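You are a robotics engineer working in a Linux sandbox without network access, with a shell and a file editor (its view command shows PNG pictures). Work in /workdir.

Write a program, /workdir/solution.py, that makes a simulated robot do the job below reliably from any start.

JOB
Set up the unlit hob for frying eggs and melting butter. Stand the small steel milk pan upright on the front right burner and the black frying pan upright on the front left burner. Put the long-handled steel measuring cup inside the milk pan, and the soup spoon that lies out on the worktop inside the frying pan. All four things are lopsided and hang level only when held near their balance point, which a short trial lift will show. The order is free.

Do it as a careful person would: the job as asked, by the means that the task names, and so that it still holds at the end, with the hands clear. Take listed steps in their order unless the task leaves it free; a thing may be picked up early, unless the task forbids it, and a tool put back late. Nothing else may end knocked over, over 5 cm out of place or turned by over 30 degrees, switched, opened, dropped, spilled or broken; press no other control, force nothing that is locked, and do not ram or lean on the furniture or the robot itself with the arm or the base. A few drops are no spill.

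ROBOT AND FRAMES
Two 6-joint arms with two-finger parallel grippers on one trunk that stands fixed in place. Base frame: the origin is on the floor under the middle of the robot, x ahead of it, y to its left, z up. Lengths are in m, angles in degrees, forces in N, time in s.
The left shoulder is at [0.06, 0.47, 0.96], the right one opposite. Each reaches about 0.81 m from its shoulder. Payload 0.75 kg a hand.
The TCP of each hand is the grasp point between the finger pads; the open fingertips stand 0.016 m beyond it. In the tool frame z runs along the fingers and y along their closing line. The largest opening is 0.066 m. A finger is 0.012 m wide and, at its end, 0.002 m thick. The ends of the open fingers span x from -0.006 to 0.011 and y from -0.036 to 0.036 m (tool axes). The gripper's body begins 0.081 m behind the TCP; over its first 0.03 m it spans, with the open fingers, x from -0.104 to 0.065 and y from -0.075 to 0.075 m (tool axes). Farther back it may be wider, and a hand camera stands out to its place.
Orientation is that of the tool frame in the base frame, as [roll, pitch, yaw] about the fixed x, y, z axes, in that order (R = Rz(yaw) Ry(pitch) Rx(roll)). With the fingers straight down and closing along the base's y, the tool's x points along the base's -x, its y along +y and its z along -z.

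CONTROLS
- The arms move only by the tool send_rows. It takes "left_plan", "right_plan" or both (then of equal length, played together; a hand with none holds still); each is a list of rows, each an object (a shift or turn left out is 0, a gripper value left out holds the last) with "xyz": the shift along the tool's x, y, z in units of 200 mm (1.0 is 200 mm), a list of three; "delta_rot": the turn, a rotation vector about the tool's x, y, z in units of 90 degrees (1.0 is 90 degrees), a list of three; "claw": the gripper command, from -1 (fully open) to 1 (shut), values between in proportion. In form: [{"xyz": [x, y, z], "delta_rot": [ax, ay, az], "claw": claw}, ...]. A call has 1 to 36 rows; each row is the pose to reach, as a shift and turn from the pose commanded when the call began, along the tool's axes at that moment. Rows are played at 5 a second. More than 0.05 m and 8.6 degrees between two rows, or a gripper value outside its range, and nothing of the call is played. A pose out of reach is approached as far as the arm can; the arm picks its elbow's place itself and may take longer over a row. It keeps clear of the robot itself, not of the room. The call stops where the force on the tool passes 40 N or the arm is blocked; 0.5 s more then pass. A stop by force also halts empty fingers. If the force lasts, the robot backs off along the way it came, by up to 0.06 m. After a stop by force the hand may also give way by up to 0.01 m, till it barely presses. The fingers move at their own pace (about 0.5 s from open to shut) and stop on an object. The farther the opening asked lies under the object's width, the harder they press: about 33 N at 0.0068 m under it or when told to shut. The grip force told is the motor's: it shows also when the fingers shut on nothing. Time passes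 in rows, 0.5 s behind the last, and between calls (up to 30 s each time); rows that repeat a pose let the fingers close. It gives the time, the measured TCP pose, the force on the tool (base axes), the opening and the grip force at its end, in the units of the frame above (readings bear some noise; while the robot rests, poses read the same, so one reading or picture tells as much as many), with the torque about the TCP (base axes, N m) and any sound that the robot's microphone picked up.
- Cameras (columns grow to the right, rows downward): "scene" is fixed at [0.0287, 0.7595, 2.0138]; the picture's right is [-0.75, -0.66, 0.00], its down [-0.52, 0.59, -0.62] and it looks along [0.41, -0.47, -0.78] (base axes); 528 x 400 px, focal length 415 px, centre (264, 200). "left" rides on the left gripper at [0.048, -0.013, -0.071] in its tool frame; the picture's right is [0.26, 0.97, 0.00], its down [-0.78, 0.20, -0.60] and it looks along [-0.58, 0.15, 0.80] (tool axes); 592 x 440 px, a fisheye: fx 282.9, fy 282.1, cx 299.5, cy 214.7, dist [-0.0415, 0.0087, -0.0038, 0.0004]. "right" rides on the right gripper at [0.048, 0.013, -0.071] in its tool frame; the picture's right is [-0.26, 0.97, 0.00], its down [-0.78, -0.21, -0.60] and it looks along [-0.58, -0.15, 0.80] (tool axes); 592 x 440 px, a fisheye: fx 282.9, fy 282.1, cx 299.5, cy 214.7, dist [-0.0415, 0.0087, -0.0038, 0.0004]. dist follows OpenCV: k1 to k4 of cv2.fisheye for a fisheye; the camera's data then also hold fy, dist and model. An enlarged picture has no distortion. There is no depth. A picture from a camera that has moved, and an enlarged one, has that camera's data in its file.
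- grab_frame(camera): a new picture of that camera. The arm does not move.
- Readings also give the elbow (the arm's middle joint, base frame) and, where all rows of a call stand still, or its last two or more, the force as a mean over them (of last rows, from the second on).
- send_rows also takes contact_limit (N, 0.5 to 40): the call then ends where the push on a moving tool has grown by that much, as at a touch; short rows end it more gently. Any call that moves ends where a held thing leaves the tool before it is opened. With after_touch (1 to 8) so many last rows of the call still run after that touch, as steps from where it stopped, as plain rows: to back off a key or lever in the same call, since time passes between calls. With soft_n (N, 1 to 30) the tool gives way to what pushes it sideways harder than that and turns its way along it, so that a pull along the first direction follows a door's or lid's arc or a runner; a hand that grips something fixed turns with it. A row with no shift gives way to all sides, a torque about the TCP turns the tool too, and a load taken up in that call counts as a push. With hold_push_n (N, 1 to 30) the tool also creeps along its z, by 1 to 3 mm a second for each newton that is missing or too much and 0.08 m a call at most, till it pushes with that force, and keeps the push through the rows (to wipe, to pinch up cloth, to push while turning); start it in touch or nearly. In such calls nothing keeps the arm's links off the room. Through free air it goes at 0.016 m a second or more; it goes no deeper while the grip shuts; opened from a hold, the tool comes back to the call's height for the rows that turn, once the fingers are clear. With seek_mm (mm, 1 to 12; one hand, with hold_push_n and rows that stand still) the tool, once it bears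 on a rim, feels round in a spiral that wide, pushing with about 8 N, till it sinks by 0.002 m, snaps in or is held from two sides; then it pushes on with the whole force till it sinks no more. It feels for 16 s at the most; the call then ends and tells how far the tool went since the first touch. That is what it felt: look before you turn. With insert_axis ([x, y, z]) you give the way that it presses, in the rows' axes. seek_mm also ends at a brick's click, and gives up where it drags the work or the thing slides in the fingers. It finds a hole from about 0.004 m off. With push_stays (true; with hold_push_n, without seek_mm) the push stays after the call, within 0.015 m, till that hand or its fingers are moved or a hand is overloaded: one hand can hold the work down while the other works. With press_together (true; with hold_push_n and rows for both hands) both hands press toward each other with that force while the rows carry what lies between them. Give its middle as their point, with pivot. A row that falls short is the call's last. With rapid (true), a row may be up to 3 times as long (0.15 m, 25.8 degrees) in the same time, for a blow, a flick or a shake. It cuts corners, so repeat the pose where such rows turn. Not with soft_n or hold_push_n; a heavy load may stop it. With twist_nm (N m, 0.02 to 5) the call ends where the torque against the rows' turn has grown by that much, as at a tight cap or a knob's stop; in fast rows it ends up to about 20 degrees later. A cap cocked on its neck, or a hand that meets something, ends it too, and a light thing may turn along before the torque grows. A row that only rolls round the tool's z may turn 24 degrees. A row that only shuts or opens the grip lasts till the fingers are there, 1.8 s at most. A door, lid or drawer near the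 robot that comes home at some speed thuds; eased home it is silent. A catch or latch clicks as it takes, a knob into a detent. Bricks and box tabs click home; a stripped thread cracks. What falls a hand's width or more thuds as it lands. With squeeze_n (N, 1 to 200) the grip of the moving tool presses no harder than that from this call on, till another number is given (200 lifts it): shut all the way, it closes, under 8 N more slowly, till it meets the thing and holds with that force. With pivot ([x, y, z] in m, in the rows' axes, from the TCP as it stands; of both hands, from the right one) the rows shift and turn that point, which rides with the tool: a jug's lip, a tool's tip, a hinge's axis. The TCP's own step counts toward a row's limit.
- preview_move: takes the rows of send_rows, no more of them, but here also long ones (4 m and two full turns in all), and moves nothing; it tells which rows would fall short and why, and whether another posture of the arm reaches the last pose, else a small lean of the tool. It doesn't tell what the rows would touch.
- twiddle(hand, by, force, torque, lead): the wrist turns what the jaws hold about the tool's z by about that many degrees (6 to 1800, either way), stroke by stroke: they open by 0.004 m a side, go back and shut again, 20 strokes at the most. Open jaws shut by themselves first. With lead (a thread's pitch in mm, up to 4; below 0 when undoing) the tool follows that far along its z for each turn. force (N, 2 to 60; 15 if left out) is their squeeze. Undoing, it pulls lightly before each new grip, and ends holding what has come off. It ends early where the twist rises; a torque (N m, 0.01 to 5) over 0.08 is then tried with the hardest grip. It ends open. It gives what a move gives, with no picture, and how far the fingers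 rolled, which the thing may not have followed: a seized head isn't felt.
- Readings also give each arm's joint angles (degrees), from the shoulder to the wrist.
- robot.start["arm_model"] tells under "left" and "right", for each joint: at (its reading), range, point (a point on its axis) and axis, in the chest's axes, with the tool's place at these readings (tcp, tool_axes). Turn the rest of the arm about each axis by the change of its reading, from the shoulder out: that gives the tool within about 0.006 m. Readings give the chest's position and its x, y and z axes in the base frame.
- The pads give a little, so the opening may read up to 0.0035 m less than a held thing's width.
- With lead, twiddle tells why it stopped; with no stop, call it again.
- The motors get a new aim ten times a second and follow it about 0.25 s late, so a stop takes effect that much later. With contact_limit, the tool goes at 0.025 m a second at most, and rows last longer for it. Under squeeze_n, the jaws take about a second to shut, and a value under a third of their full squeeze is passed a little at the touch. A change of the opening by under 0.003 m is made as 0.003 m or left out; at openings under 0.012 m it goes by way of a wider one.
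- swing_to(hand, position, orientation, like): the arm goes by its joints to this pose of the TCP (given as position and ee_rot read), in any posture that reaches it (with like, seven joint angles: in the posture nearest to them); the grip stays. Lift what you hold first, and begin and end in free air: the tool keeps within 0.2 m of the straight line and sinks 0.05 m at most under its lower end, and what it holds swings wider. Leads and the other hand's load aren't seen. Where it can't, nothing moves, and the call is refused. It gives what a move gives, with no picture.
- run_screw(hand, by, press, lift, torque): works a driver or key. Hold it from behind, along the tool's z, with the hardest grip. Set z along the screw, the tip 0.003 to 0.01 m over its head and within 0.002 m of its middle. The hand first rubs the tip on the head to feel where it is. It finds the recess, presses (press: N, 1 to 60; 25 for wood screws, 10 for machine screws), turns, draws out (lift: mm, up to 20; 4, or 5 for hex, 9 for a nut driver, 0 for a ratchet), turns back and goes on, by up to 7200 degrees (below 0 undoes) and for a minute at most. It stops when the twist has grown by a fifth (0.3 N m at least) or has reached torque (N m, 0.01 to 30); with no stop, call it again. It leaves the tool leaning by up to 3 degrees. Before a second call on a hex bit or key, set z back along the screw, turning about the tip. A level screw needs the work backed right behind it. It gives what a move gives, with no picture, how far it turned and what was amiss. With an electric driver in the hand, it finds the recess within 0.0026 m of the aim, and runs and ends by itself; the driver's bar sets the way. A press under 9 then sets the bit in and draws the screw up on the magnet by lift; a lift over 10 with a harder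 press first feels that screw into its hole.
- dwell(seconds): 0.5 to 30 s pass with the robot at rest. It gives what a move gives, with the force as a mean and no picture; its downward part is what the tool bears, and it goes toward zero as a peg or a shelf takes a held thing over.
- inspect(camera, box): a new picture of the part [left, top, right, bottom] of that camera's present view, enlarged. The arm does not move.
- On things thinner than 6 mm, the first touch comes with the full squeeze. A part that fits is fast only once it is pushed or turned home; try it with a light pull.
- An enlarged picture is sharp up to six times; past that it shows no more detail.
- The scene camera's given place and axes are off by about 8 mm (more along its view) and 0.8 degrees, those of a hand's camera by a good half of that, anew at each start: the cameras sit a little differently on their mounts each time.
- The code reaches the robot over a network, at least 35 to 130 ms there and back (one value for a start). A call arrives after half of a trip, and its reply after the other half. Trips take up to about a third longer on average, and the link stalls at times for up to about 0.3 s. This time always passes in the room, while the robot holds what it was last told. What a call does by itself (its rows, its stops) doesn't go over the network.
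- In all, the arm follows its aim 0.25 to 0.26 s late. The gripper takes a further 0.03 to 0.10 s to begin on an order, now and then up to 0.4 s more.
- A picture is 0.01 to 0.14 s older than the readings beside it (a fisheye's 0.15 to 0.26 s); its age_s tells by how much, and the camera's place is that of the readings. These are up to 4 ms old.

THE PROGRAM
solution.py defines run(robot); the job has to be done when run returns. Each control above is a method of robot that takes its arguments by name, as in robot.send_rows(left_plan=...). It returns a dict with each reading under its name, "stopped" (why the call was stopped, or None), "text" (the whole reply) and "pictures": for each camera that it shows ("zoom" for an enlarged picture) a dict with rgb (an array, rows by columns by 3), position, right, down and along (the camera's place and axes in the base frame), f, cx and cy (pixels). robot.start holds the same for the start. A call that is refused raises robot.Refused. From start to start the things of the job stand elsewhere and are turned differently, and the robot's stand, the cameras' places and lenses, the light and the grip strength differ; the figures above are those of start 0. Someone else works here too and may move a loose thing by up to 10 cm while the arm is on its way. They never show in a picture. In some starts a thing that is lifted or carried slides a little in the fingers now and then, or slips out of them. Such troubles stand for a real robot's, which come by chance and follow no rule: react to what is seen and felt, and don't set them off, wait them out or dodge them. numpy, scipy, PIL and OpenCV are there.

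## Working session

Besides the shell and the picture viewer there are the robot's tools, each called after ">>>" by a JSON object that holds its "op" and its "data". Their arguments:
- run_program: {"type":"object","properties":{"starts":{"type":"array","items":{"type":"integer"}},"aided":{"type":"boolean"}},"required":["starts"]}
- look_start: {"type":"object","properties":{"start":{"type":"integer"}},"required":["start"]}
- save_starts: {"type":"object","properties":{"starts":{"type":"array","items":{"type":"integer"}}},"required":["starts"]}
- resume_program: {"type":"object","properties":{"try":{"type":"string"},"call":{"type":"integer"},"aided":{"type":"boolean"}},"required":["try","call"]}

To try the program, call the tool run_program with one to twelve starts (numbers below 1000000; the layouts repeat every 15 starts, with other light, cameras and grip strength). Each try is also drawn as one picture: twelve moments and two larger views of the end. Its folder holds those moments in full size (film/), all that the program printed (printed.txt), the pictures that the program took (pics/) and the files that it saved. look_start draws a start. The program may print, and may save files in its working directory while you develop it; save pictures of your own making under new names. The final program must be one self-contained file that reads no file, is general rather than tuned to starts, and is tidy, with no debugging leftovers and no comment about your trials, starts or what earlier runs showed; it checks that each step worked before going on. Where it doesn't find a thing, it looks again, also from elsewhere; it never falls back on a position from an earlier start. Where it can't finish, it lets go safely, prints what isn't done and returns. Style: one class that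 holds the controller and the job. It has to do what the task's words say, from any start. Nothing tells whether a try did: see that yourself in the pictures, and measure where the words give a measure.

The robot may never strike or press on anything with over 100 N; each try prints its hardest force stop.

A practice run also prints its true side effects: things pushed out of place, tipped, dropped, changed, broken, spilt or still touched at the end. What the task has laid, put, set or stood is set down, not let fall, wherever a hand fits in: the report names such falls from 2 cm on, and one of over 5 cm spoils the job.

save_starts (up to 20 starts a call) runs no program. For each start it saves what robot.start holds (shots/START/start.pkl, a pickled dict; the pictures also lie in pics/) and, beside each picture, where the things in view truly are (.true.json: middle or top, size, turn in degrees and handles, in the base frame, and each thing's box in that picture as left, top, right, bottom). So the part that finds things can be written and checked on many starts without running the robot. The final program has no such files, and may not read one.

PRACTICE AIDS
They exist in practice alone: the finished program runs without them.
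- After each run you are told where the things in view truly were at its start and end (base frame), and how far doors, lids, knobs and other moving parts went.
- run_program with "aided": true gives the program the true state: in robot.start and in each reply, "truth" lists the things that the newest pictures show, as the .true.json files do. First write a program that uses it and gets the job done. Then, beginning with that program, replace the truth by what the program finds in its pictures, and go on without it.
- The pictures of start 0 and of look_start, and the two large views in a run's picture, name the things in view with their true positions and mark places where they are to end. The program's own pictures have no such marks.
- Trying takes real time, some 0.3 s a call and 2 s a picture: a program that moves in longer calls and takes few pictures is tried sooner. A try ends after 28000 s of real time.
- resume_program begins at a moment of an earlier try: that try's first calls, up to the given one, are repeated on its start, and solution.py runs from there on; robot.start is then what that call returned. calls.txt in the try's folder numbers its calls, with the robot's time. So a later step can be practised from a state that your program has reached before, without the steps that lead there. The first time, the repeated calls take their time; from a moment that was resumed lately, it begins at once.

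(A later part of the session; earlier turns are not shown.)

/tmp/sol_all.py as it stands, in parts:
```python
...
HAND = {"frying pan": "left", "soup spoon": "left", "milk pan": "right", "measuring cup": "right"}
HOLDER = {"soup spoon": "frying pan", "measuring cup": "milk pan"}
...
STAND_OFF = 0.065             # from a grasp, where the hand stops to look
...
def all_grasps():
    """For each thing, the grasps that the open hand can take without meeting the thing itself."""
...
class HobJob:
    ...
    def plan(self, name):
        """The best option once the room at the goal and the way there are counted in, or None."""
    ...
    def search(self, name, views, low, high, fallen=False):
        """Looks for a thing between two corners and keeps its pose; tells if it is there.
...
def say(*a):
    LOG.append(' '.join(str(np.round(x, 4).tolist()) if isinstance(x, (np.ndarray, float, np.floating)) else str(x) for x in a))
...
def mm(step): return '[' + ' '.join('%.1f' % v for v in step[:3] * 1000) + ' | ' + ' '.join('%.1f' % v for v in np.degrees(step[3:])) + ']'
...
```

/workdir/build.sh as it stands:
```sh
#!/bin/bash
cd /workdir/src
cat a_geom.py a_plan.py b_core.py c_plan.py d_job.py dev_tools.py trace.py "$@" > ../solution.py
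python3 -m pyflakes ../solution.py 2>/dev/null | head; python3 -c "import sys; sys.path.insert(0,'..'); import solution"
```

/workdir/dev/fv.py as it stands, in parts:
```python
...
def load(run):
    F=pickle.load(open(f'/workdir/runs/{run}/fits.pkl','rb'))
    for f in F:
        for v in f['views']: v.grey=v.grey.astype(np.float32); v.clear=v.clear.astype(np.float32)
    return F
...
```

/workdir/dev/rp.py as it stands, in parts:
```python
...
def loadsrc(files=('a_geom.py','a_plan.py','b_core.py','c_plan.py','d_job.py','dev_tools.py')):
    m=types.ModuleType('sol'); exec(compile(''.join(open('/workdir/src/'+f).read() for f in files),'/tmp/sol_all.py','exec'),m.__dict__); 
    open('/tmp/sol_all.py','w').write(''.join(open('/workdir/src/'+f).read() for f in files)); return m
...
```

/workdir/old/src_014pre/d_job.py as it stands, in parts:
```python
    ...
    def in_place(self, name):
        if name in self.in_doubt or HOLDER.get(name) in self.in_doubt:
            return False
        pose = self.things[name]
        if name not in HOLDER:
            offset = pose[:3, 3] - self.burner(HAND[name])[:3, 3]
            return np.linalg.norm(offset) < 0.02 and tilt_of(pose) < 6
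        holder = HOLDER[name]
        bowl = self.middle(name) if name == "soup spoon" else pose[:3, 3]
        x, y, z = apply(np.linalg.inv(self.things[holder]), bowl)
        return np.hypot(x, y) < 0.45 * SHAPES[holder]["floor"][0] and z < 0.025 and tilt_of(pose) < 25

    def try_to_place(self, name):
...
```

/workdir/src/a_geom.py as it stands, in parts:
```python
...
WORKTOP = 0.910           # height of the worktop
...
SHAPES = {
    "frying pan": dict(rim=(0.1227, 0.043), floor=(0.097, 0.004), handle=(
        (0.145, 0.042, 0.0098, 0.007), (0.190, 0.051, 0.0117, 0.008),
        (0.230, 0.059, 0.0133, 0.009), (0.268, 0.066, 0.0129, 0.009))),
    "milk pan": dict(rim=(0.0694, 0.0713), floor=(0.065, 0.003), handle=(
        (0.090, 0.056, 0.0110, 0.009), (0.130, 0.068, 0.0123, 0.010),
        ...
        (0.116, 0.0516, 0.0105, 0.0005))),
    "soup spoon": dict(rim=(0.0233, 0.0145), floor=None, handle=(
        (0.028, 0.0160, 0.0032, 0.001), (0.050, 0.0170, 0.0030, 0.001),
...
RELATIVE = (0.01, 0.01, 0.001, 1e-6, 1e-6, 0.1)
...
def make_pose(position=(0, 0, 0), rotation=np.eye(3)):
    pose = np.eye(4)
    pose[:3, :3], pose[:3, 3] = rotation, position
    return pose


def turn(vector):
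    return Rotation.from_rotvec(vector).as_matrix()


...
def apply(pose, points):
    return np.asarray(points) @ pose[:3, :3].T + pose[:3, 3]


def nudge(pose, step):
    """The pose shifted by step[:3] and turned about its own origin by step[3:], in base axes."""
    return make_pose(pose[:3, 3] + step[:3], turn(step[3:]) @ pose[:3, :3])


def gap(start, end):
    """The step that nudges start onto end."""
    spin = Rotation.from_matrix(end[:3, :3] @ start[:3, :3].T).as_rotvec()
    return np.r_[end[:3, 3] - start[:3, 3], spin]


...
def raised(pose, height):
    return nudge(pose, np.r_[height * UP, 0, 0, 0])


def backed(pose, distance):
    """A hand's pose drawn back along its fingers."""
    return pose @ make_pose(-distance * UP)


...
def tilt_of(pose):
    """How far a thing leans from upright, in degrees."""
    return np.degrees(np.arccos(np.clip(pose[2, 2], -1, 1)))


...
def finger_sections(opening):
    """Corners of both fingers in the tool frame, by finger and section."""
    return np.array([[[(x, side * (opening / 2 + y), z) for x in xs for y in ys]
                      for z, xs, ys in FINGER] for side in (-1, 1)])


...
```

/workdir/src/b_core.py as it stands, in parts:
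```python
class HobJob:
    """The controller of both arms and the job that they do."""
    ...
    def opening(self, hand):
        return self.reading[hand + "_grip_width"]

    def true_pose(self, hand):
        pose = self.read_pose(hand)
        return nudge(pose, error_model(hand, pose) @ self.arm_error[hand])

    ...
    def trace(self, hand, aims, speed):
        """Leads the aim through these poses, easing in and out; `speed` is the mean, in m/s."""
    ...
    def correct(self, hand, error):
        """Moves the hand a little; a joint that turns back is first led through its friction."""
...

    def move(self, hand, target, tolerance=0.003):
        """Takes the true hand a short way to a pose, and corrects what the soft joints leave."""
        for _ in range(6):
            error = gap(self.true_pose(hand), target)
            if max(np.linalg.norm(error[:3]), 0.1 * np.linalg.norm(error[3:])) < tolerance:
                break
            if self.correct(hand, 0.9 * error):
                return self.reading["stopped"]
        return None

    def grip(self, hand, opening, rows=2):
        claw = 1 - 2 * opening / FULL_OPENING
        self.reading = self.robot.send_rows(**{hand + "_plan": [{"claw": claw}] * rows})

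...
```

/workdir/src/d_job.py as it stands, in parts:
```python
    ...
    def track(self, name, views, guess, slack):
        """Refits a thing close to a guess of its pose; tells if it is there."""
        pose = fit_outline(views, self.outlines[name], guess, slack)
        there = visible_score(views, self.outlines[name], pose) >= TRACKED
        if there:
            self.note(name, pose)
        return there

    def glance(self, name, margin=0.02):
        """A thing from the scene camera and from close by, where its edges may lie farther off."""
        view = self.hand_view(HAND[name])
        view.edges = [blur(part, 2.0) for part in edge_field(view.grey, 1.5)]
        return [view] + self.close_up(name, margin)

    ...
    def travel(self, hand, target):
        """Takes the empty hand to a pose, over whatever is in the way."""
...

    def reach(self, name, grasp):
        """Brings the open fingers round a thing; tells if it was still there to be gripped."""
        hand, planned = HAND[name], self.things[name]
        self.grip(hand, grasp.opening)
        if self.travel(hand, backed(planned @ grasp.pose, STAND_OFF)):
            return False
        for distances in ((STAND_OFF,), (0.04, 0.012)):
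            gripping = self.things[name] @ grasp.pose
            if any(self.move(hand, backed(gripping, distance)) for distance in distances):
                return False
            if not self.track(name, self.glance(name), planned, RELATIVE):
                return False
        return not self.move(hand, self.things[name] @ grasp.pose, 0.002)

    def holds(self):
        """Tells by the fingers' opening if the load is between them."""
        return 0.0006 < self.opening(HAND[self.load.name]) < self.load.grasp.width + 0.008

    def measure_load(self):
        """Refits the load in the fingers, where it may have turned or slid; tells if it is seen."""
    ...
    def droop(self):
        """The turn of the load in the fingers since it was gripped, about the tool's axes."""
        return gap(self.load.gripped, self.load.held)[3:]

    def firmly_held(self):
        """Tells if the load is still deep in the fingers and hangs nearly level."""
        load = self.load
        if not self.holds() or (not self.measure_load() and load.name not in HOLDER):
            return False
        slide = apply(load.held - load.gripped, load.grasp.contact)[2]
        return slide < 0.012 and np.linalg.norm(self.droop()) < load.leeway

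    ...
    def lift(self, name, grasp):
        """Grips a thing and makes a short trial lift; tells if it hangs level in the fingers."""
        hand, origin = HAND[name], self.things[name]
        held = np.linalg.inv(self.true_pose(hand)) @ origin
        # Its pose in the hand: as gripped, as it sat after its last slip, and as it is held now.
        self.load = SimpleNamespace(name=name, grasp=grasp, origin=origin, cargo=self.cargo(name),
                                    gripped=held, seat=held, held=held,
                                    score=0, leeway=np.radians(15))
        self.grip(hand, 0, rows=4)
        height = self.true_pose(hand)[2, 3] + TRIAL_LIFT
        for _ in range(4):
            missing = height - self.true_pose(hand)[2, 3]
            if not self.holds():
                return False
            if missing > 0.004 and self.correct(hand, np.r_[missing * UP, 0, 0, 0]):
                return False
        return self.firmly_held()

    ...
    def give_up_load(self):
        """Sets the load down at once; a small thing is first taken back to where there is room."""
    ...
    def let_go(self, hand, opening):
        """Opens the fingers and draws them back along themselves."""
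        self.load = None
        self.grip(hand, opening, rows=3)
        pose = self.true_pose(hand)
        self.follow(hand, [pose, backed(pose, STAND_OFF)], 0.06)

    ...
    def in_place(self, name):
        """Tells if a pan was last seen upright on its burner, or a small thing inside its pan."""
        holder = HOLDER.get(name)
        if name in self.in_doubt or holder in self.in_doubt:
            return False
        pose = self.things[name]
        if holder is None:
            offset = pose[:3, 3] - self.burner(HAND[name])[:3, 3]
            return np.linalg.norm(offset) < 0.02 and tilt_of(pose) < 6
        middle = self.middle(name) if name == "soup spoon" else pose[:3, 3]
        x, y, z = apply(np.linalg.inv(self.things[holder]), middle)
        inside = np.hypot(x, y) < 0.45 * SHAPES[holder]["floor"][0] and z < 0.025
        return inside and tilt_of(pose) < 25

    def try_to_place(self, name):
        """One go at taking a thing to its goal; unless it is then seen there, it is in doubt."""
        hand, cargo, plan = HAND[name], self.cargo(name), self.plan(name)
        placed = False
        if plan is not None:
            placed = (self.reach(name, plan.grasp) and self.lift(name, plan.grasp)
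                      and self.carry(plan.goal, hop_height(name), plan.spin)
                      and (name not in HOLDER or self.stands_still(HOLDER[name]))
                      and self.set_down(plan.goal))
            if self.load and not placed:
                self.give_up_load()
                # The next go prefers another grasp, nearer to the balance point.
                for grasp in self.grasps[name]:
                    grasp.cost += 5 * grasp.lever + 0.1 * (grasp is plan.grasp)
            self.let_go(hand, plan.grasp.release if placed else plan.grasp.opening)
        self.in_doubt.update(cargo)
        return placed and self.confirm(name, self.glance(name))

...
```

```bash
cd /workdir; sed -n '65,118p;220,300p' runs/014_start52/say.txt | sed -e 's/ cpu.*//' -e 's/ lag \[\([^|]*\)|[^]]*\]/ lag \1/' -e 's/ truth / T/' -e 's/soup spoon/SP/; s/^ *//' | grep -v "^fix" | cut -c1-170
```

```text
PLAN SP r 0.050 az    0 tilt 35 yaw  -94> 150 cost 0.78
> reach SP
grip 0.038 #80 t 70 at [0.482, 0.3031, 1.0247] lag -1.7 1.6 21.0  F [2.8, -0.4, -6.5] open 0.0385
play 15 #81 t 74 at [0.3279, 0.5843, 1.0069] lag 1.1 2.2 0.2  F [0.6, -2.0, 6.3] open 0.0385 
play 2 #82 t 75 at [0.3258, 0.5875, 0.9873] lag 1.8 1.4 -0.2  F [-0.3, -0.1, 5.5] open 0.0385 
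< track SP ok [0.46] #84 err [-5.4, 15.2, -1.1] yaw -0.7 tilt 0.0/0 T[0.353, 0.603, 0.919, 86.0, 0.91, 0.928] 
play 3 #85 t 76 at [0.3284, 0.599, 0.9664] lag 0.5 1.5 -0.9  F [0.2, -1.7, 6.1] open 0.0385 
play 3 #86 t 78 at [0.3288, 0.6137, 0.9429] lag 0.7 2.3 -0.0  F [2.4, -0.9, 5.5] open 0.0385 
< track SP FAIL [0.03] #88 err [-18.7, 56.1, -1.1] yaw -0.7 tilt 0.0/17 T[0.366, 0.562, 0.919, 86.0, 0.903, 0.936] 
< reach SP FAIL [] #88 err [-18.7, 56.1, -1.1] yaw -0.7 tilt 0.0/17 T[0.366, 0.562, 0.919, 86.0, 0.903, 0.936] 
before opening frying pan [0.586, 0.265, 0.995] 89.0 tilt 0 #89 t 78 at [0.3288, 0.6137, 0.9429] lag 0.7 2.3 -0.0  F [2.4, -0.9, 5.5] open 0.0385
before opening SP [0.366, 0.562, 0.919] 86.0 tilt 17 #89 t 78 at [0.3288, 0.6137, 0.9429] lag 0.7 2.3 -0.0  F [2.4, -0.9, 5.5] open 0.0385
grip 0.038 #90 t 79 at [0.3286, 0.614, 0.9421] lag 0.9 2.1 0.8  F [0.9, -2.6, 6.2] open 0.0385
play 7 #91 t 81 at [0.3254, 0.577, 0.9951] lag 0.7 -0.7 12.1  F [0.4, 2.0, -8.7] open 0.0385 
< try_to_place SP FAIL [] #91 err [-18.7, 56.1, -1.1] yaw -0.7 tilt 0.0/17 T[0.366, 0.562, 0.919, 86.0, 0.903, 0.936] 
> look_for SP
grip 0.066 #92 t 82 at [0.3251, 0.5764, 0.9954] lag 1.0 -0.1 11.7  F [2.3, 2.0, -8.6] open 0.0660
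play 18 #93 t 86 at [0.2736, 0.614, 1.1192] lag 0.4 1.0 3.1  F [-7.1, -6.0, -9.5] open 0.0660 
play 12 #95 t 90 at [0.2977, 0.5682, 1.123] lag 1.4 -0.8 -1.1  F [1.5, 0.9, 6.1] open 0.0660 
< search SP ok [[0.46, 0.24, 0.19], [0.24, 0.23, 0.17], [0.19, 0.21, 0.2], [0.51, 0.51, 0.51, 0.51, 0.51, 0.51, 0.51]] #97 err [-0.2, -0.6, -2.0] yaw 0.3 tilt 16.4/17 T[0
< look_for SP ok [] #97 err [-0.2, -0.6, -2.0] yaw 0.3 tilt 16.4/17 T[0.366, 0.562, 0.919, 86.0, 0.903, 0.936] 
> try_to_place SP
PLAN SP r 0.050 az    0 tilt 35 yaw  -93> 165 cost 0.77
> reach SP
grip 0.038 #98 t 100 at [0.2984, 0.5674, 1.1215] lag 0.9 0.1 0.5  F [-1.8, -1.4, 2.5] open 0.0379
play 11 #99 t 103 at [0.3647, 0.5243, 0.9918] lag 1.2 1.3 0.6  F [1.2, -0.7, 5.4] open 0.0379 
play 2 #100 t 104 at [0.3661, 0.5252, 0.9784] lag 0.8 1.7 1.0  F [1.2, -1.8, 5.6] open 0.0379 
< track SP ok [0.61] #102 err [-0.2, -1.1, -2.0] yaw -0.2 tilt 16.4/17 T[0.366, 0.562, 0.919, 86.0, 0.903, 0.936] 
play 3 #103 t 106 at [0.3605, 0.538, 0.9613] lag -0.1 2.7 7.3  F [11.1, -3.1, 1.2] open 0.0379 
play 3 #104 t 107 at [0.356, 0.5555, 0.9448] lag -0.7 2.8 4.5  F [6.7, -1.7, 2.7] open 0.0379 
play 1 #105 t 108 at [0.3548, 0.5578, 0.9392] lag -0.4 2.2 -0.0  F [-0.4, -1.1, 4.6] open 0.0379 
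< track SP ok [0.5] #107 err [-0.2, -0.6, -4.2] yaw -0.2 tilt 16.4/17 T[0.366, 0.562, 0.919, 86.0, 0.903, 0.936] 
play 2 #108 t 109 at [0.3526, 0.5624, 0.932] lag -1.1 4.6 -3.4  F [5.4, -8.4, 15.6] open 0.0370 
play 1 #109 t 110 at [0.3536, 0.5628, 0.932] lag -1.7 7.0 -6.7  F [1.0, -12.6, 20.1] open 0.0360 
play 1 #110 t 110 at [0.3537, 0.5632, 0.9317] lag -2.3 8.9 -9.6  F [-1.9, -16.5, 26.6] open 0.0355 
play 1 #111 t 111 at [0.3539, 0.5633, 0.9316] lag -3.2 10.8 -12.6  F [-5.7, -17.3, 30.4] open 0.0352 
play 1 #112 t 112 at [0.3537, 0.5634, 0.9314] lag -3.8 12.6 -15.3  F [-11.5, -19.1, 32.9] open 0.0354 
play 1 #113 t 113 at [0.3531, 0.5627, 0.9321] lag 0.0 0.0 0.0  F [-1.6, -1.7, 5.5] open 0.0366 stopped in row 1 (left hand): the force on the tool passed its limit at 41 
< reach SP FAIL [] #113 err [-0.2, -0.6, -4.2] yaw -0.2 tilt 16.4/17 T[0.366, 0.562, 0.919, 86.0, 0.903, 0.936] 
before opening frying pan [0.586, 0.265, 0.995] 89.0 tilt 0 #114 t 113 at [0.3531, 0.5627, 0.9321] lag 0.0 0.0 0.0  F [-1.6, -1.7, 5.5] open 0.0366
before opening SP [0.366, 0.562, 0.919] 86.0 tilt 17 #114 t 113 at [0.3531, 0.5627, 0.9321] lag 0.0 0.0 0.0  F [-1.6, -1.7, 5.5] open 0.0366
grip 0.038 #115 t 114 at [0.3531, 0.5627, 0.9322] lag 0.0 0.0 -0.1  F [-1.4, -2.2, 4.2] open 0.0367
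play 7 #116 t 116 at [0.3643, 0.5244, 0.986] lag 0.6 -1.4 8.1  F [1.2, 1.6, -8.3] open 0.0379 
< try_to_place SP FAIL [] #116 err [-0.2, -0.6, -4.2] yaw -0.2 tilt 16.4/17 T[0.366, 0.562, 0.919, 86.0, 0.903, 0.936] 
> look_for SP
grip 0.066 #117 t 117 at [0.3651, 0.5225, 0.9887] lag -0.1 0.5 5.5  F [4.4, 0.1, -5.7] open 0.0660
play 20 #118 t 122 at [0.2962, 0.5674, 1.122] lag 1.5 0.7 0.3  F [-9.0, -3.8, -9.1] open 0.0660 
play 12 #120 t 125 at [0.3092, 0.5245, 1.1248] lag 2.3 -1.6 -2.8  F [0.9, 0.7, 6.7] open 0.0660 
< search SP ok [[0.45, 0.21, 0.2], [0.27, 0.22, 0.19], [0.23, 0.19, 0.21], [0.5, 0.49, 0.51, 0.5, 0.49, 0.24, 0.49]] #122 err [-0.1, -0.3, -2.1] yaw 0.3 tilt 17.2/17 T[0.
< look_for SP ok [] #122 err [-0.1, -0.3, -2.1] yaw 0.3 tilt 17.2/17 T[0.366, 0.562, 0.919, 86.0, 0.903, 0.936] 
PLAN SP r 0.050 az    0 tilt 35 yaw  -93> 165 cost 0.77
> reach SP
grip 0.038 #205 t 251 at [0.3085, 0.5265, 1.1234] lag 2.6 -0.9 -1.4  F [-0.1, 0.7, 4.3] open 0.0379
play 12 #206 t 254 at [0.3657, 0.5266, 0.9978] lag -0.2 0.4 -4.0  F [2.5, 0.1, 5.8] open 0.0379 
play 2 #207 t 255 at [0.3668, 0.5264, 0.9761] lag -1.1 0.9 -4.5  F [0.9, -1.4, 5.2] open 0.0379 
play 1 #208 t 256 at [0.366, 0.5277, 0.9739] lag -1.9 0.3 2.8  F [10.2, -2.7, 1.7] open 0.0379 
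play 1 #209 t 256 at [0.3655, 0.5279, 0.976] lag -2.2 -0.5 7.8  F [9.8, -0.6, -3.8] open 0.0379 
play 1 #210 t 257 at [0.3644, 0.5269, 0.9811] lag -1.2 -0.4 7.9  F [7.9, -0.4, -5.3] open 0.0379 
< track SP ok [0.62] #212 err [-0.5, -2.6, 0.6] yaw 0.5 tilt 15.6/17 T[0.366, 0.562, 0.919, 86.0, 0.903, 0.936] 
play 2 #213 t 258 at [0.3581, 0.5361, 0.9671] lag -1.1 2.1 5.2  F [13.3, -3.6, -0.3] open 0.0379 
play 1 #214 t 259 at [0.3593, 0.5393, 0.9658] lag -0.3 2.2 -1.3  F [2.3, -2.1, 3.9] open 0.0379 
play 3 #215 t 260 at [0.3563, 0.5562, 0.9479] lag -2.0 0.9 -4.5  F [0.8, -1.6, 5.8] open 0.0379 
play 1 #216 t 261 at [0.3549, 0.557, 0.9426] lag -2.2 0.3 -4.1  F [1.9, -1.6, 5.7] open 0.0379 
< track SP ok [0.52] #218 err [-0.4, -1.9, -2.2] yaw 0.2 tilt 15.6/17 T[0.366, 0.562, 0.919, 86.0, 0.903, 0.936] 
play 2 #219 t 262 at [0.3534, 0.562, 0.9324] lag -3.0 2.0 -6.1  F [4.2, -5.9, 13.8] open 0.0372 
play 1 #220 t 263 at [0.3535, 0.5621, 0.9321] lag -3.9 4.1 -7.8  F [7.0, -8.9, 16.3] open 0.0369 
play 1 #221 t 264 at [0.3535, 0.5622, 0.9319] lag -4.7 5.9 -9.3  F [0.8, -12.3, 17.9] open 0.0367 
play 1 #222 t 265 at [0.3534, 0.5624, 0.9319] lag -5.4 7.6 -10.8  F [-1.4, -13.6, 18.7] open 0.0369 
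play 1 #223 t 266 at [0.3534, 0.5624, 0.932] lag -6.1 9.3 -12.4  F [-6.4, -13.9, 20.0] open 0.0369 
play 1 #224 t 266 at [0.3533, 0.5625, 0.932] lag -6.7 10.9 -14.0  F [-7.2, -16.6, 24.0] open 0.0370 
< reach SP ok [] #224 err [-0.4, -1.9, -2.2] yaw 0.2 tilt 15.6/17 T[0.366, 0.562, 0.919, 86.0, 0.903, 0.936] 
> lift SP
grip 0 #225 t 268 at [0.3532, 0.5689, 0.928] lag -6.7 4.5 -10.1  F [-3.7, -5.6, 13.2] open 0.0037
play 3 #226 t 269 at [0.3465, 0.573, 0.9389] lag 0.9 -0.1 9.8  F [1.1, -0.6, -8.9] open 0.0034 
play 2 #227 t 270 at [0.3473, 0.5733, 0.9533] lag 0.4 -0.4 9.5  F [1.2, 0.9, -8.0] open 0.0034 
< firmly_held SP ok [] #227 err [-1.9, 0.7, -8.6] yaw -2.2 tilt 18.3/32 T[0.361, 0.57, 0.947, 90.0, 0.927, 0.967] slide 0 droop [0.0, 0.0, 0.0]
< lift SP ok [] #227 err [-1.9, 0.7, -8.6] yaw -2.2 tilt 18.3/32 T[0.361, 0.57, 0.947, 90.0, 0.927, 0.967] slide 0 droop [0.0, 0.0, 0.0]
> carry SP
play 6 #228 t 272 at [0.3416, 0.5731, 0.9688] lag -1.9 0.5 4.7  F [13.0, -3.2, -0.4] open 0.0034 
< firmly_held SP ok [] #228 err [0.3, 1.3, -7.9] yaw -3.1 tilt 0.1/18 T[0.358, 0.569, 0.961, 91.0, 0.944, 0.979] slide 0 droop [0.0, 0.0, 0.0]
play 3 #229 t 273 at [0.3508, 0.5454, 0.9717] lag 2.0 -3.0 8.1  F [1.4, 0.2, -7.9] open 0.0032 
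< firmly_held SP ok [] #229 err [1.2, 0.8, -9.0] yaw -4.1 tilt 0.4/23 T[0.365, 0.542, 0.965, 85.0, 0.947, 0.982] slide 0 droop [0.0, 0.0, 0.0]
play 3 #230 t 274 at [0.3648, 0.5152, 0.9794] lag 1.4 -3.1 6.9  F [-1.8, 0.8, -7.9] open 0.0000 
< firmly_held SP FAIL [] #230 err [-9.1, 31.7, -23.0] yaw -4.1 tilt 0.4/87 T[0.375, 0.511, 0.979, 85.0, 0.949, 1.009] slide 0 droop [0.0, 0.0, 0.0]
< carry SP FAIL [] #230 err [-9.1, 31.7, -23.0] yaw -4.1 tilt 0.4/87 T[0.375, 0.511, 0.979, 85.0, 0.949, 1.009] slide 0 droop [0.0, 0.0, 0.0]
> give_up_load SP
< give_up_load SP ok [] #230 err [4.0, 1.7, -15.3] yaw -11.6 tilt 0.3/87 T[0.375, 0.511, 0.979, 85.0, 0.949, 1.009] slide 0 droop [0.0, 0.0, 0.0]
before opening frying pan [0.586, 0.265, 0.995] 89.0 tilt 0 #231 t 274 at [0.3648, 0.5152, 0.9794] lag 1.4 -3.1 6.9  F [-1.8, 0.8, -7.9] open 0.0000
before opening SP [0.375, 0.511, 0.979] 85.0 tilt 87 #231 t 274 at [0.3648, 0.5152, 0.9794] lag 1.4 -3.1 6.9  F [-1.8, 0.8, -7.9] open 0.0000
grip 0.038 #232 t 276 at [0.3653, 0.5143, 0.9801] lag 0.9 -2.2 6.2  F [5.5, -0.3, -4.1] open 0.0379
play 6 #233 t 277 at [0.3539, 0.4812, 1.0375] lag 0.0 -2.7 7.6  F [1.6, 1.4, -7.4] open 0.0379 
< try_to_place SP FAIL [] #233 err [46.9, 14.1, 44.7] yaw -27.6 tilt 0.3/13 T[0.332, 0.499, 0.919, 101.0, 0.904, 0.934] 
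> look_for SP
grip 0.066 #234 t 278 at [0.3536, 0.4807, 1.0383] lag 0.3 -2.2 6.8  F [2.4, 0.2, -7.1] open 0.0660
play 20 #235 t 283 at [0.3092, 0.5295, 1.1215] lag 2.1 -0.3 0.9  F [-10.0, -0.7, -9.7] open 0.0660 
play 12 #237 t 287 at [0.3149, 0.478, 1.1263] lag 3.0 -1.4 -4.4  F [1.0, 1.3, 5.8] open 0.0660 
< search SP ok [[0.54, 0.25, 0.22], [0.2, 0.17, 0.18], [0.27, 0.23, 0.0], [0.55, 0.56, 0.55, 0.55, 0.55, 0.55, 0.55]] #239 err [-1.0, -0.6, 1.3] yaw -0.1 tilt 17.5/13 T[0
< look_for SP ok [] #239 err [-1.0, -0.6, 1.3] yaw -0.1 tilt 17.5/13 T[0.332, 0.499, 0.919, 101.0, 0.904, 0.934] 
> try_to_place SP
PLAN SP r 0.050 az    0 tilt 25 yaw  -79> -30 cost 0.84
> reach SP
grip 0.038 #240 t 297 at [0.3153, 0.4773, 1.1245] lag 2.6 -0.8 -2.5  F [0.0, 0.4, 3.6] open 0.0379
play 25 #241 t 303 at [0.2837, 0.5347, 1.0028] lag -0.1 -1.2 -3.2  F [0.2, -0.1, 6.9] open 0.0379 
play 2 #242 t 304 at [0.2837, 0.5346, 0.9889] lag 0.5 -1.3 -3.5  F [1.1, -0.6, 6.3] open 0.0379 
< track SP ok [0.49] #244 err [0.4, -0.2, 1.1] yaw -0.8 tilt 17.5/13 T[0.332, 0.499, 0.919, 101.0, 0.904, 0.934] 
play 3 #245 t 305 at [0.2937, 0.5265, 0.968] lag 0.6 -1.6 -3.7  F [-1.5, 1.8, 6.2] open 0.0379 
play 3 #246 t 307 at [0.3046, 0.5162, 0.9432] lag -1.0 -2.6 -3.5  F [0.5, 2.7, 5.6] open 0.0379 
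< track SP ok [0.46] #248 err [1.1, 0.2, 0.9] yaw -0.3 tilt 17.5/13 T[0.332, 0.499, 0.919, 101.0, 0.904, 0.934] 
play 2 #249 t 308 at [0.3087, 0.5124, 0.9348] lag -0.9 -4.8 -7.3  F [-6.8, 8.5, 22.8] open 0.0389 
play 1 #250 t 308 at [0.309, 0.5124, 0.9349] lag -0.9 -7.5 -10.1  F [-10.8, 14.2, 33.0] open 0.0391 
play 1 #251 t 309 at [0.3081, 0.5122, 0.9352] lag 0.0 0.0 0.0  F [-8.4, -3.9, 2.6] open 0.0384 stopped in row 1 (left hand): the force on the tool passed its limit at 52 
< reach SP FAIL [] #251 err [1.1, 0.2, 0.9] yaw -0.3 tilt 17.5/13 T[0.332, 0.499, 0.919, 101.0, 0.904, 0.934] 
before opening frying pan [0.586, 0.265, 0.995] 89.0 tilt 0 #252 t 309 at [0.3081, 0.5122, 0.9352] lag 0.0 0.0 0.0  F [-8.4, -3.9, 2.6] open 0.0384
before opening SP [0.332, 0.499, 0.919] 101.0 tilt 13 #252 t 309 at [0.3081, 0.5122, 0.9352] lag 0.0 0.0 0.0  F [-8.4, -3.9, 2.6] open 0.0384
grip 0.038 #253 t 311 at [0.3081, 0.5122, 0.9353] lag 0.0 0.0 -0.1  F [-5.6, -4.1, 0.5] open 0.0379
play 7 #254 t 313 at [0.2855, 0.5365, 0.9965] lag -0.8 0.5 6.1  F [2.9, -0.3, -8.3] open 0.0379 
< try_to_place SP FAIL [] #254 err [1.1, 0.2, 0.9] yaw -0.3 tilt 17.5/13 T[0.332, 0.499, 0.919, 101.0, 0.904, 0.934] 
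play 21 #255 t 318 at [0.3671, 0.56, 1.1509] lag -0.4 0.5 1.0  F [-11.6, -4.2, -11.4] open 0.0379 
< search milk pan ok [[0.61, 0.47, 0.39], [0.44, 0.39, 0.27]] #266 err [0.2, 0.2, -0.0] yaw 0.1 tilt 0.0/0 T[0.398, -0.477, 0.959, 178.0, 0.91, 1.008] 
< search measuring cup ok [[0.62, 0.49, 0.41], [0.46, 0.43, 0.42]] #266 err [-0.7, 1.2, -0.0] yaw -0.1 tilt 0.0/0 T[0.471, -0.762, 0.936, -47.0, 0.91, 0.962] 
> try_to_place milk pan
PLAN milk pan r 0.067 az   45 tilt 15 yaw  179>-180 cost 0.79
> reach milk pan
grip 0.028 #267 t 343 at [0.4303, -0.4553, 1.1177] lag -0.2 -0.2 4.2  F [-7.8, -2.6, -4.8] open 0.0281
```

```bash
cd /workdir; cat > dev/t31.py <<'E'
import re,glob,sys,numpy as np
from collections import Counter
C=Counter()
for f in sorted(glob.glob('runs/%s_*/say.txt'%sys.argv[1])):
    stage=None; rows=[]
    for l in open(f):
        m=re.match(r' > (\w+) (.*)',l)
        if m: stage=m.groups(); rows=[]
        if '< track' in l and stage and stage[0]=='reach': rows=[]
        m=re.search(r'play (\d+) #(\d+) t \d+ at (\[.*?\]) lag \[(.*?)\|.*F (\[.*?\])',l)
        if m: rows.append((int(m[2]),eval(m[3]),m[4],np.linalg.norm(eval(m[5]))))
        if l.startswith('  < reach') and rows:
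            C[stage[1][:4],len(rows)]+=1
            if max(r[3] for r in rows)>15 and '014_start52' not in f: print(f[5:16],stage[1][:4],[(round(r[1][2]*1000-910,1),int(r[3])) for r in rows])
print(sorted(C.items()))
E
python3 dev/t31.py '01[0134]'; grep -h "grip 0 " -B1 runs/01[34]*/say.txt | grep -A1 "lift soup" | grep grip | awk '{print $10, $NF}' | tr '\n' ';'
```

```text
010_start17 soup [(23.2, 16), (22.9, 4)]
010_start18 soup [(23.6, 17)]
010_start20 soup [(21.5, 16)]
010_start27 soup [(23.2, 19)]
010_start27 meas [(51.9, 19)]
011_start30 fryi [(23.2, 18), (25.3, 18)]
011_start30 soup [(20.7, 24), (19.9, 31), (20.0, 29), (20.9, 28), (22.5, 7)]
011_start32 soup [(24.3, 15), (23.7, 12)]
011_start33 soup [(23.7, 17)]
013_start42 soup [(23.5, 16)]
014_start45 soup [(26.1, 23), (22.8, 10), (20.9, 5), (19.6, 20)]
014_start47 soup [(23.9, 17)]
014_start47 meas [(46.2, 6), (45.3, 8), (45.8, 15), (47.0, 15)]
014_start48 fryi [(23.6, 7), (21.9, 10), (24.5, 16)]
014_start48 soup [(23.4, 18), (22.7, 5), (23.7, 14)]
014_start50 soup [(23.8, 8), (21.1, 5), (19.8, 15), (21.0, 13)]
[(('fryi', 1), 24), (('fryi', 2), 5), (('fryi', 3), 1), (('fryi', 5), 2), (('fryi', 6), 2), (('meas', 1), 20), (('meas', 2), 3), (('meas', 4), 5), (('meas', 5), 3), (('meas', 6), 2), (('milk', 1), 17), (('milk', 2), 3), (('milk', 3), 3), (('milk', 4), 3), (('milk', 5), 4), (('milk', 6), 2), (('soup', 1), 16), (('soup', 2), 18), (('soup', 3), 10), (('soup', 4), 3), (('soup', 5), 3), (('soup', 6), 2)]
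lag 0.0046;lag 0.0048;lag 0.0049;lag 0.0034;lag 0.0046;lag 0.0041;lag 0.0050;lag 0.0047;lag 0.0035;lag 0.0040;lag 0.0042;lag 0.0049;lag 0.0047;lag 0.0048;lag 0.0052;lag 0.0048;lag 0.0037;
```

```bash
cd /workdir; cat > dev/t32.py <<'E'
import re,glob,sys,numpy as np
A={}
for f in sorted(glob.glob('runs/01[0134]_*/say.txt')):
    stage=None; tracks=0
    for l in open(f):
        m=re.match(r' > (\w+) (.*)',l)
        if m: stage=m.groups(); tracks=0
        if '< track' in l: tracks+=1
        if l.startswith('  < set_down') or l.startswith('  < reach'): stage=None
        m=re.search(r'play (\d+) #(\d+) t \d+ at (\[.*?\]) lag \[(.*?)\|.*F (\[.*?\])',l)
        if m and stage and (stage[0]=='reach' and tracks<2 or stage[0] in('carry','lift','set_down')): A.setdefault((stage[0],stage[1][:4]),[]).append(np.linalg.norm(eval(m[5])))
for k,v in sorted(A.items()): print(k,len(v),np.percentile(v,[50,90,99,100]).round(1))
E
python3 dev/t32.py
```

```text
('carry', 'fryi') 254 [18.  21.2 24.8 25.5]
('carry', 'meas') 474 [16.4 22.5 29.2 31.9]
('carry', 'milk') 255 [19.5 24.6 32.1 36. ]
('carry', 'soup') 432 [16.1 23.5 29.8 33.8]
('lift', 'fryi') 71 [16.  17.  17.6 17.7]
('lift', 'meas') 61 [10.  11.3 12.2 12.4]
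('lift', 'milk') 65 [13.5 14.5 15.1 15.3]
('lift', 'soup') 52 [10.2 11.5 17.6 18.8]
('reach', 'fryi') 293 [ 7.7 12.2 18.3 19.4]
('reach', 'meas') 182 [ 7.5 13.7 20.5 21.7]
('reach', 'milk') 204 [ 7.5 13.8 16.3 17. ]
('reach', 'soup') 338 [ 7.5 16.7 22.3 28.5]
('set_down', 'fryi') 209 [ 6.1 19.5 23.1 24.6]
('set_down', 'meas') 316 [17.6 25.7 33.3 36.7]
('set_down', 'milk') 179 [11.9 23.9 32.7 35.3]
('set_down', 'soup') 195 [ 9.6 27.1 33.9 36.4]
```

```bash
cd /workdir; grep -H "< look_for soup" runs/*/say.txt | sed -e 's/runs.//; s/.say.txt: *< look_for soup spoon//; s/ cpu.*//' | grep -v 014_start52 | cut -c1-150; grep -h "< look_for soup" runs/014_start52/say.txt | grep -o "tilt [0-9./]*" | tr '\n' ' '; echo; echo; grep -h "< search soup" runs/01[134]*/say.txt | grep -o "tilt [0-9./]*" | sort | uniq -c | sort -rn | head -4
```

```text
007_start7 ok [] #77 err [0.5, -1.0, -0.0] yaw 0.1 tilt 0.0/0 truth [0.341, 0.678, 0.919, 85.0, 0.91, 0.928]
008_start20 ok [] #273 err [3.4, 67.2, -2.0] yaw -0.2 tilt 0.0/3 truth [0.524, 0.265, 0.968, -72.0, 0.955, 0.982]
008_start20 ok [] #319 err [2.4, 65.5, -5.0] yaw -1.9 tilt 0.0/17 truth [0.531, 0.193, 0.971, -68.0, 0.955, 0.987]
008_start23 ok [] #78 err [-0.7, -5.1, 0.0] yaw -2.9 tilt 0.0/17 truth [0.365, 0.518, 0.919, 6.0, 0.903, 0.936]
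008_start23 ok [] #103 err [-1.2, -4.3, 0.0] yaw -2.8 tilt 0.0/17 truth [0.355, 0.537, 0.919, 24.0, 0.903, 0.936]
010_start28 ok [] #95 err [0.6, 0.5, 0.0] yaw 0.4 tilt 0.0/0 truth [0.327, 0.545, 0.919, -74.0, 0.91, 0.928] 
011_start34 ok [] #118 err [1.6, -0.9, -0.0] yaw 0.3 tilt 0.0/0 truth [0.337, 0.645, 0.919, 110.0, 0.91, 0.928] 
011_start34 ok [] #160 err [0.9, 0.7, -5.0] yaw -2.4 tilt 0.0/17 truth [0.536, 0.185, 0.971, 120.0, 0.955, 0.987] 
014_start49 ok [] #95 err [0.9, 0.5, -0.0] yaw 1.6 tilt 0.0/13 truth [0.302, 0.65, 0.919, 108.0, 0.904, 0.934] 
014_start50 ok [] #287 err [3.6, -6.4, -5.0] yaw 1.4 tilt 0.0/13 truth [0.528, 0.19, 0.971, -62.0, 0.956, 0.986] 
014_start51 ok [] #137 err [1.2, 1.2, -5.7] yaw 0.5 tilt 15.9/15 truth [0.564, 0.235, 0.978, -11.0, 0.953, 1.002] 
tilt 16.4/17 tilt 17.2/17 tilt 16.2/17 tilt 15.1/17 tilt 15.6/17 tilt 17.5/13 tilt 15.7/13 tilt 15.2/13 tilt 16.0/13 tilt 15.6/13 tilt 15.7/13 tilt 15.2/13 tilt 15.8/13 tilt 15.4/13 tilt 15.2/13 tilt 15.5/13 tilt 15.8/13 tilt 15.2/13 tilt 15.8/13 tilt 15.4/13 tilt 16.1/13 tilt 15.5/13 

     24 tilt 0.0/0
      4 tilt 15.2/13
      3 tilt 15.8/13
      2 tilt 15.7/13
```

```bash
cd /workdir; for r in 008_start23 014_start49; do echo == $r; grep -A14 "> lift soup" runs/$r/say.txt | grep -E "grip|firmly|< lift|before" | sed -e 's/ cpu.*//' -e 's/ lag \[\([^|]*\)|[^]]*\]//' -e 's/F \[[^]]*\]//' -e 's/ truth / T/' -e 's/soup spoon/SP/; s/^ *//; s/slide.*//' | cut -c1-150 | head -14; done; grep "PLAN soup\|< search soup" runs/014_start49/say.txt runs/008_start23/say.txt | cut -c1-220
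```

```text
== 008_start23
grip 0 #93 t 99 at [0.3842, 0.5022, 0.9299]  open 0.0039
< lift SP FAIL [] #94 err [-0.4, -7.3, -26.7] yaw -7.9 tilt 0.0/91 T[0.365, 0.522, 0.943, 10.0, 0.911, 0.975]
before opening frying pan [0.456, 0.143, 0.995] 178.0 tilt 0 #95 t 100 at [0.3841, 0.5029, 0.947]  open 0.0014
before opening SP [0.365, 0.522, 0.944] 10.0 tilt 91 #95 t 100 at [0.3841, 0.5029, 0.947]  open 0.0014
grip 0.038 #96 t 101 at [0.3839, 0.5042, 0.9487]  open 0.0384
grip 0.066 #98 t 104 at [0.3447, 0.5029, 1.0035]  open 0.0660
grip 0 #115 t 124 at [0.3714, 0.5256, 0.9313]  open 0.0046
< lift SP ok [] #119 err [-2.5, -4.0, -1.2] yaw -2.4 tilt 0.7/16 T[0.353, 0.537, 0.939, 23.0, 0.923, 0.955]
== 014_start49
grip 0 #106 t 104 at [0.284, 0.6667, 0.931]  open 0.0048
< firmly_held SP ok [] #108 err [-2.7, -0.3, 0.4] yaw 0.8 tilt 1.2/1 T[0.304, 0.647, 0.944, 109.0, 0.934, 0.955] 
< lift SP ok [] #108 err [-2.7, -0.3, 0.4] yaw 0.8 tilt 1.2/1 T[0.304, 0.647, 0.944, 109.0, 0.934, 0.955] 
< firmly_held SP ok [] #109 err [-2.3, 0.1, -0.2] yaw 0.5 tilt 0.8/1 T[0.319, 0.615, 0.962, 110.0, 0.951, 0.972] 
< firmly_held SP ok [] #110 err [-2.6, 0.4, -0.2] yaw 1.0 tilt 0.5/1 T[0.339, 0.58, 0.967, 110.0, 0.957, 0.977] 
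< firmly_held SP ok [] #111 err [-2.9, 0.5, -0.2] yaw 0.9 tilt 0.2/0 T[0.356, 0.546, 0.974, 111.0, 0.964, 0.984] 
< firmly_held SP ok [] #112 err [-3.0, 0.9, -0.3] yaw 0.8 tilt 0.5/0 T[0.372, 0.511, 0.978, 112.0, 0.968, 0.988] 
runs/014_start49/say.txt:  < search soup spoon ok [[0.58, 0.41, 0.37], [0.37, 0.35, 0.36]] #22 err [0.3, 0.1, 0.0] yaw -0.4 tilt 0.0/0 truth [0.309, 0.73, 0.919, 110.0, 0.91, 0.928]  cpu 4.7
runs/014_start49/say.txt:PLAN soup spoon r 0.050 az    0 tilt 15 yaw  -70> -45 cost 0.67
runs/014_start49/say.txt:  < search soup spoon ok [[0.63, 0.33, 0.29], [0.25, 0.22, 0.22], [0.1, 0.12, 0.0]] #95 err [0.9, 0.5, -0.0] yaw 1.6 tilt 0.0/13 truth [0.302, 0.65, 0.919, 108.0, 0.904, 0.934]  cpu 2.5
runs/014_start49/say.txt:PLAN soup spoon r 0.050 az    0 tilt 25 yaw  -70> -60 cost 0.64
runs/008_start23/say.txt:  < search soup spoon ok [[0.64, 0.43, 0.4], [0.42, 0.42, 0.4]] #22 err [0.4, -3.2, 0.0] yaw 0.1 tilt 0.0/0 truth [0.37, 0.6, 0.919, 0.0, 0.91, 0.928] cpu 5.2
runs/008_start23/say.txt:PLAN soup spoon r 0.050 az    0 tilt 35 yaw  180> 164 cost 0.70 strain 0.42 room 0.016 0.014 h 0.06
runs/008_start23/say.txt:  < search soup spoon ok [[0.47, 0.25, 0.21], [0.18, 0.2, 0.18]] #78 err [-0.7, -5.1, 0.0] yaw -2.9 tilt 0.0/17 truth [0.365, 0.518, 0.919, 6.0, 0.903, 0.936] cpu 2.1
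runs/008_start23/say.txt:PLAN soup spoon r 0.050 az    0 tilt 35 yaw -177> 179 cost 1.12 strain 0.69 room 0.016 0.014 h 0.06
runs/008_start23/say.txt:  < search soup spoon ok [[0.55, 0.22, 0.23], [0.17, 0.13, 0.15]] #103 err [-1.2, -4.3, 0.0] yaw -2.8 tilt 0.0/17 truth [0.355, 0.537, 0.919, 24.0, 0.903, 0.936] cpu 1.9
runs/008_start23/say.txt:PLAN soup spoon r 0.050 az    0 tilt 35 yaw -159> 179 cost 0.94 strain 0.58 room 0.016 0.014 h 0.06
```

```bash
cd /workdir; python3 - <<'E'
def sub(p,a,b):
    s=open(p).read(); assert s.count(a)==1,(p,a,s.count(a)); open(p,'w').write(s.replace(a,b))
sub('src/b_core.py','''    def move(self, hand, target, tolerance=0.003):
        """Takes the true hand a short way to a pose, and corrects what the soft joints leave."""
        for _ in range(6):
            error = gap(self.true_pose(hand), target)
            if max(np.linalg.norm(error[:3]), 0.1 * np.linalg.norm(error[3:])) < tolerance:
                break
            if self.correct(hand, 0.9 * error):
                return self.reading["stopped"]
        return None
''','''    def move(self, hand, target, tolerance=0.003, patience=np.inf):
        """Takes the true hand a short way to a pose; returns why it fell short, or None.

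        It corrects what the soft joints leave. If the hand stands still through corrections of
        more than `patience` in all, it is touching something, and these are taken back.
        """
        error, unfollowed = gap(self.true_pose(hand), target), np.zeros(6)
        for _ in range(6):
            if max(np.linalg.norm(error[:3]), 0.1 * np.linalg.norm(error[3:])) < tolerance:
                break
            if self.correct(hand, 0.9 * error):
                return self.reading["stopped"]
            before, error = error, gap(self.true_pose(hand), target)
            unfollowed = (unfollowed + 0.9 * before) * (np.linalg.norm((before - error)[:3]) < 0.0015)
            if np.linalg.norm(unfollowed[:3]) > patience:
                self.trace(hand, [nudge(self.aim[hand], -unfollowed)], 0.06)
                return "blocked" if np.linalg.norm(error[:3]) > 0.005 else None
        return None
''')
p='src/d_job.py'
sub(p,'''    def reach(self, name, grasp):
        """Brings the open fingers round a thing; tells if it was still there to be gripped."""
        hand, planned = HAND[name], self.things[name]
        self.grip(hand, grasp.opening)
        if self.travel(hand, backed(planned @ grasp.pose, STAND_OFF)):
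            return False
        for distances in ((STAND_OFF,), (0.04, 0.012)):
            gripping = self.things[name] @ grasp.pose
            if any(self.move(hand, backed(gripping, distance)) for distance in distances):
                return False
            if not self.track(name, self.glance(name), planned, RELATIVE):
                return False
        return not self.move(hand, self.things[name] @ grasp.pose, 0.002)

    def holds(self):
        """Tells by the fingers' opening if the load is between them."""
        return 0.0006 < self.opening(HAND[self.load.name]) < self.load.grasp.width + 0.008
''','''    def gripping_pose(self, name, grasp):
        """The hand's pose for a grasp, with the open fingertips clear of the worktop."""
        thing = self.things[name]
        if name == "soup spoon":    # it may lie rolled: the fingers meet it half way
            neck, roll = make_pose(grasp.contact), np.arcsin(thing[2, 1])
            thing = thing @ neck @ make_pose(rotation=turn([-roll / 2, 0, 0])) @ np.linalg.inv(neck)
        tips = apply(thing @ grasp.pose, finger_sections(grasp.opening)[:, 0])
        return raised(thing @ grasp.pose, max(WORKTOP - tips[..., 2].min(), 0))

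    def reach(self, name, grasp):
        """Brings the open fingers round a thing; tells if it was still there to be gripped."""
        hand, planned = HAND[name], self.things[name]
        self.grip(hand, grasp.opening)
        if self.travel(hand, backed(self.gripping_pose(name, grasp), STAND_OFF)):
            return False
        for distances in ((STAND_OFF,), (0.04, 0.012)):
            gripping = self.gripping_pose(name, grasp)
            if any(self.move(hand, backed(gripping, distance)) for distance in distances):
                return False
            if not self.track(name, self.glance(name), planned, RELATIVE):
                return False
        return not self.move(hand, self.gripping_pose(name, grasp), 0.002, patience=0.006)

    def pinches(self):
        """Tells by the fingers' opening if the load is between them."""
        return 0.0006 < self.opening(HAND[self.load.name]) < self.load.grasp.width + 0.008

    def holds(self):
        """Tells if the load may still be held: a spoon that rolls onto its side can't be felt."""
        return self.pinches() or self.load.name == "soup spoon"
''')
sub(p,'''        if not self.holds() or (not self.measure_load() and load.name not in HOLDER):''','''        if not self.pinches() or (not self.measure_load() and load.name not in HOLDER):''')
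sub(p,'''            if not self.holds():
                return False
            if missing > 0.004''','''            if not self.pinches():
                return False
            if missing > 0.004''')
sub(p,'''        inside = np.hypot(x, y) < 0.45 * SHAPES[holder]["floor"][0] and z < 0.025
        return inside and tilt_of(pose) < 25
''','''        return np.hypot(x, y) < 0.45 * SHAPES[holder]["floor"][0] and z < 0.025
''')
sub(p,'''                self.give_up_load()
                # The next go prefers another grasp, nearer to the balance point.
                for grasp in self.grasps[name]:
                    grasp.cost += 5 * grasp.lever + 0.1 * (grasp is plan.grasp)
            self.let_go(hand, plan.grasp.release if placed else plan.grasp.opening)
''','''                self.give_up_load()
                # The next go prefers a grasp nearer to the balance point.
                for grasp in self.grasps[name]:
                    grasp.cost += 5 * grasp.lever
            plan.grasp.cost += 0.1
            self.let_go(hand, plan.grasp.release if placed else plan.grasp.opening)
''')
E
cd dev; python3 - <<'E'
from rp import *
S=loadsrc(); job=S.HobJob.__new__(S.HobJob); G=S.all_grasps()
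for roll in (0,16):
    job.things={'soup spoon':S.make_pose((0.3,0.5,0.91),S.turn([np.radians(roll),0,0]))}
    for g in G['soup spoon']:
        p=job.gripping_pose('soup spoon',g); q=job.things['soup spoon']@g.pose
        c=S.apply(np.linalg.inv(p)@job.things['soup spoon'],g.contact)
        print(roll,'lean %.0f'%(180-S.tilt_of(g.pose)),S.mm(S.gap(q,p)),'contact in tool',(1000*c).round(1),'finger roll %.1f'%np.degrees(np.arcsin(p[2,1])))
E
```

```text
0 lean 0 [0.0 0.0 0.0 | 0.0 0.0 0.0] contact in tool [ 0. -0.  2.] finger roll 0.0
0 lean 15 [0.0 0.0 0.0 | 0.0 0.0 0.0] contact in tool [-0.  -0.   4.1] finger roll 0.0
0 lean 25 [0.0 0.0 0.0 | 0.0 0.0 0.0] contact in tool [ 0.  -0.   5.6] finger roll 0.0
0 lean 35 [0.0 0.0 0.0 | 0.0 0.0 0.0] contact in tool [-0.  0.  7.] finger roll 0.0
0 lean 0 [0.0 0.0 0.0 | 0.0 0.0 0.0] contact in tool [-0.  0.  2.] finger roll 0.0
0 lean 15 [0.0 0.0 0.0 | 0.0 0.0 0.0] contact in tool [0.  0.  4.1] finger roll 0.0
0 lean 25 [0.0 0.0 0.0 | 0.0 0.0 0.0] contact in tool [0.  0.  5.6] finger roll 0.0
0 lean 35 [0.0 0.0 0.0 | 0.0 0.0 0.0] contact in tool [0. 0. 7.] finger roll 0.0
16 lean 0 [0.0 0.3 2.8 | -8.0 0.0 0.0] contact in tool [0.  0.4 4.7] finger roll -8.0
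16 lean 15 [0.0 0.5 3.0 | -8.0 -0.0 0.0] contact in tool [0.8 0.4 6.9] finger roll -8.0
16 lean 25 [-0.0 0.7 2.8 | -8.0 -0.0 0.0] contact in tool [1.1 0.4 7.9] finger roll -8.0
16 lean 35 [0.0 0.8 2.2 | -8.0 0.0 -0.0] contact in tool [1.2 0.3 8.6] finger roll -8.0
16 lean 0 [0.0 0.3 2.8 | -8.0 0.0 0.0] contact in tool [-0.  -0.4  4.7] finger roll 8.0
16 lean 15 [0.0 0.5 3.0 | -8.0 0.0 0.0] contact in tool [ 0.8 -0.4  6.9] finger roll 8.0
16 lean 25 [-0.0 0.7 2.8 | -8.0 0.0 0.0] contact in tool [ 1.1 -0.4  7.9] finger roll 8.0
16 lean 35 [0.0 0.8 2.2 | -8.0 0.0 -0.0] contact in tool [ 1.2 -0.3  8.6] finger roll 8.0
```

```bash
cd /workdir; python3 - <<'E'
def sub(p,a,b):
    s=open(p).read(); assert s.count(a)==1,(p,a,s.count(a)); open(p,'w').write(s.replace(a,b))
p='src/d_job.py'
sub(p,'''        if not self.pinches() or (not self.measure_load() and load.name not in HOLDER):''','''        if not self.holds() or (not self.measure_load() and load.name not in HOLDER):''')
sub(p,'''        return slide < 0.012 and np.linalg.norm(self.droop()) < load.leeway''','''        return self.pinches() and slide < 0.012 and np.linalg.norm(self.droop()) < load.leeway''')
sub('src/b_core.py','''            unfollowed = (unfollowed + 0.9 * before) * (np.linalg.norm((before - error)[:3]) < 0.0015)
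''','''            still = np.linalg.norm(before[:3] - error[:3]) < 0.0015
            unfollowed = still * (unfollowed + 0.9 * before)
''')
E
./build.sh; awk 'length>100{print FILENAME": "FNR}' src/[a-e]_*.py | grep -v dev_tools
```

```text
(no output)
```

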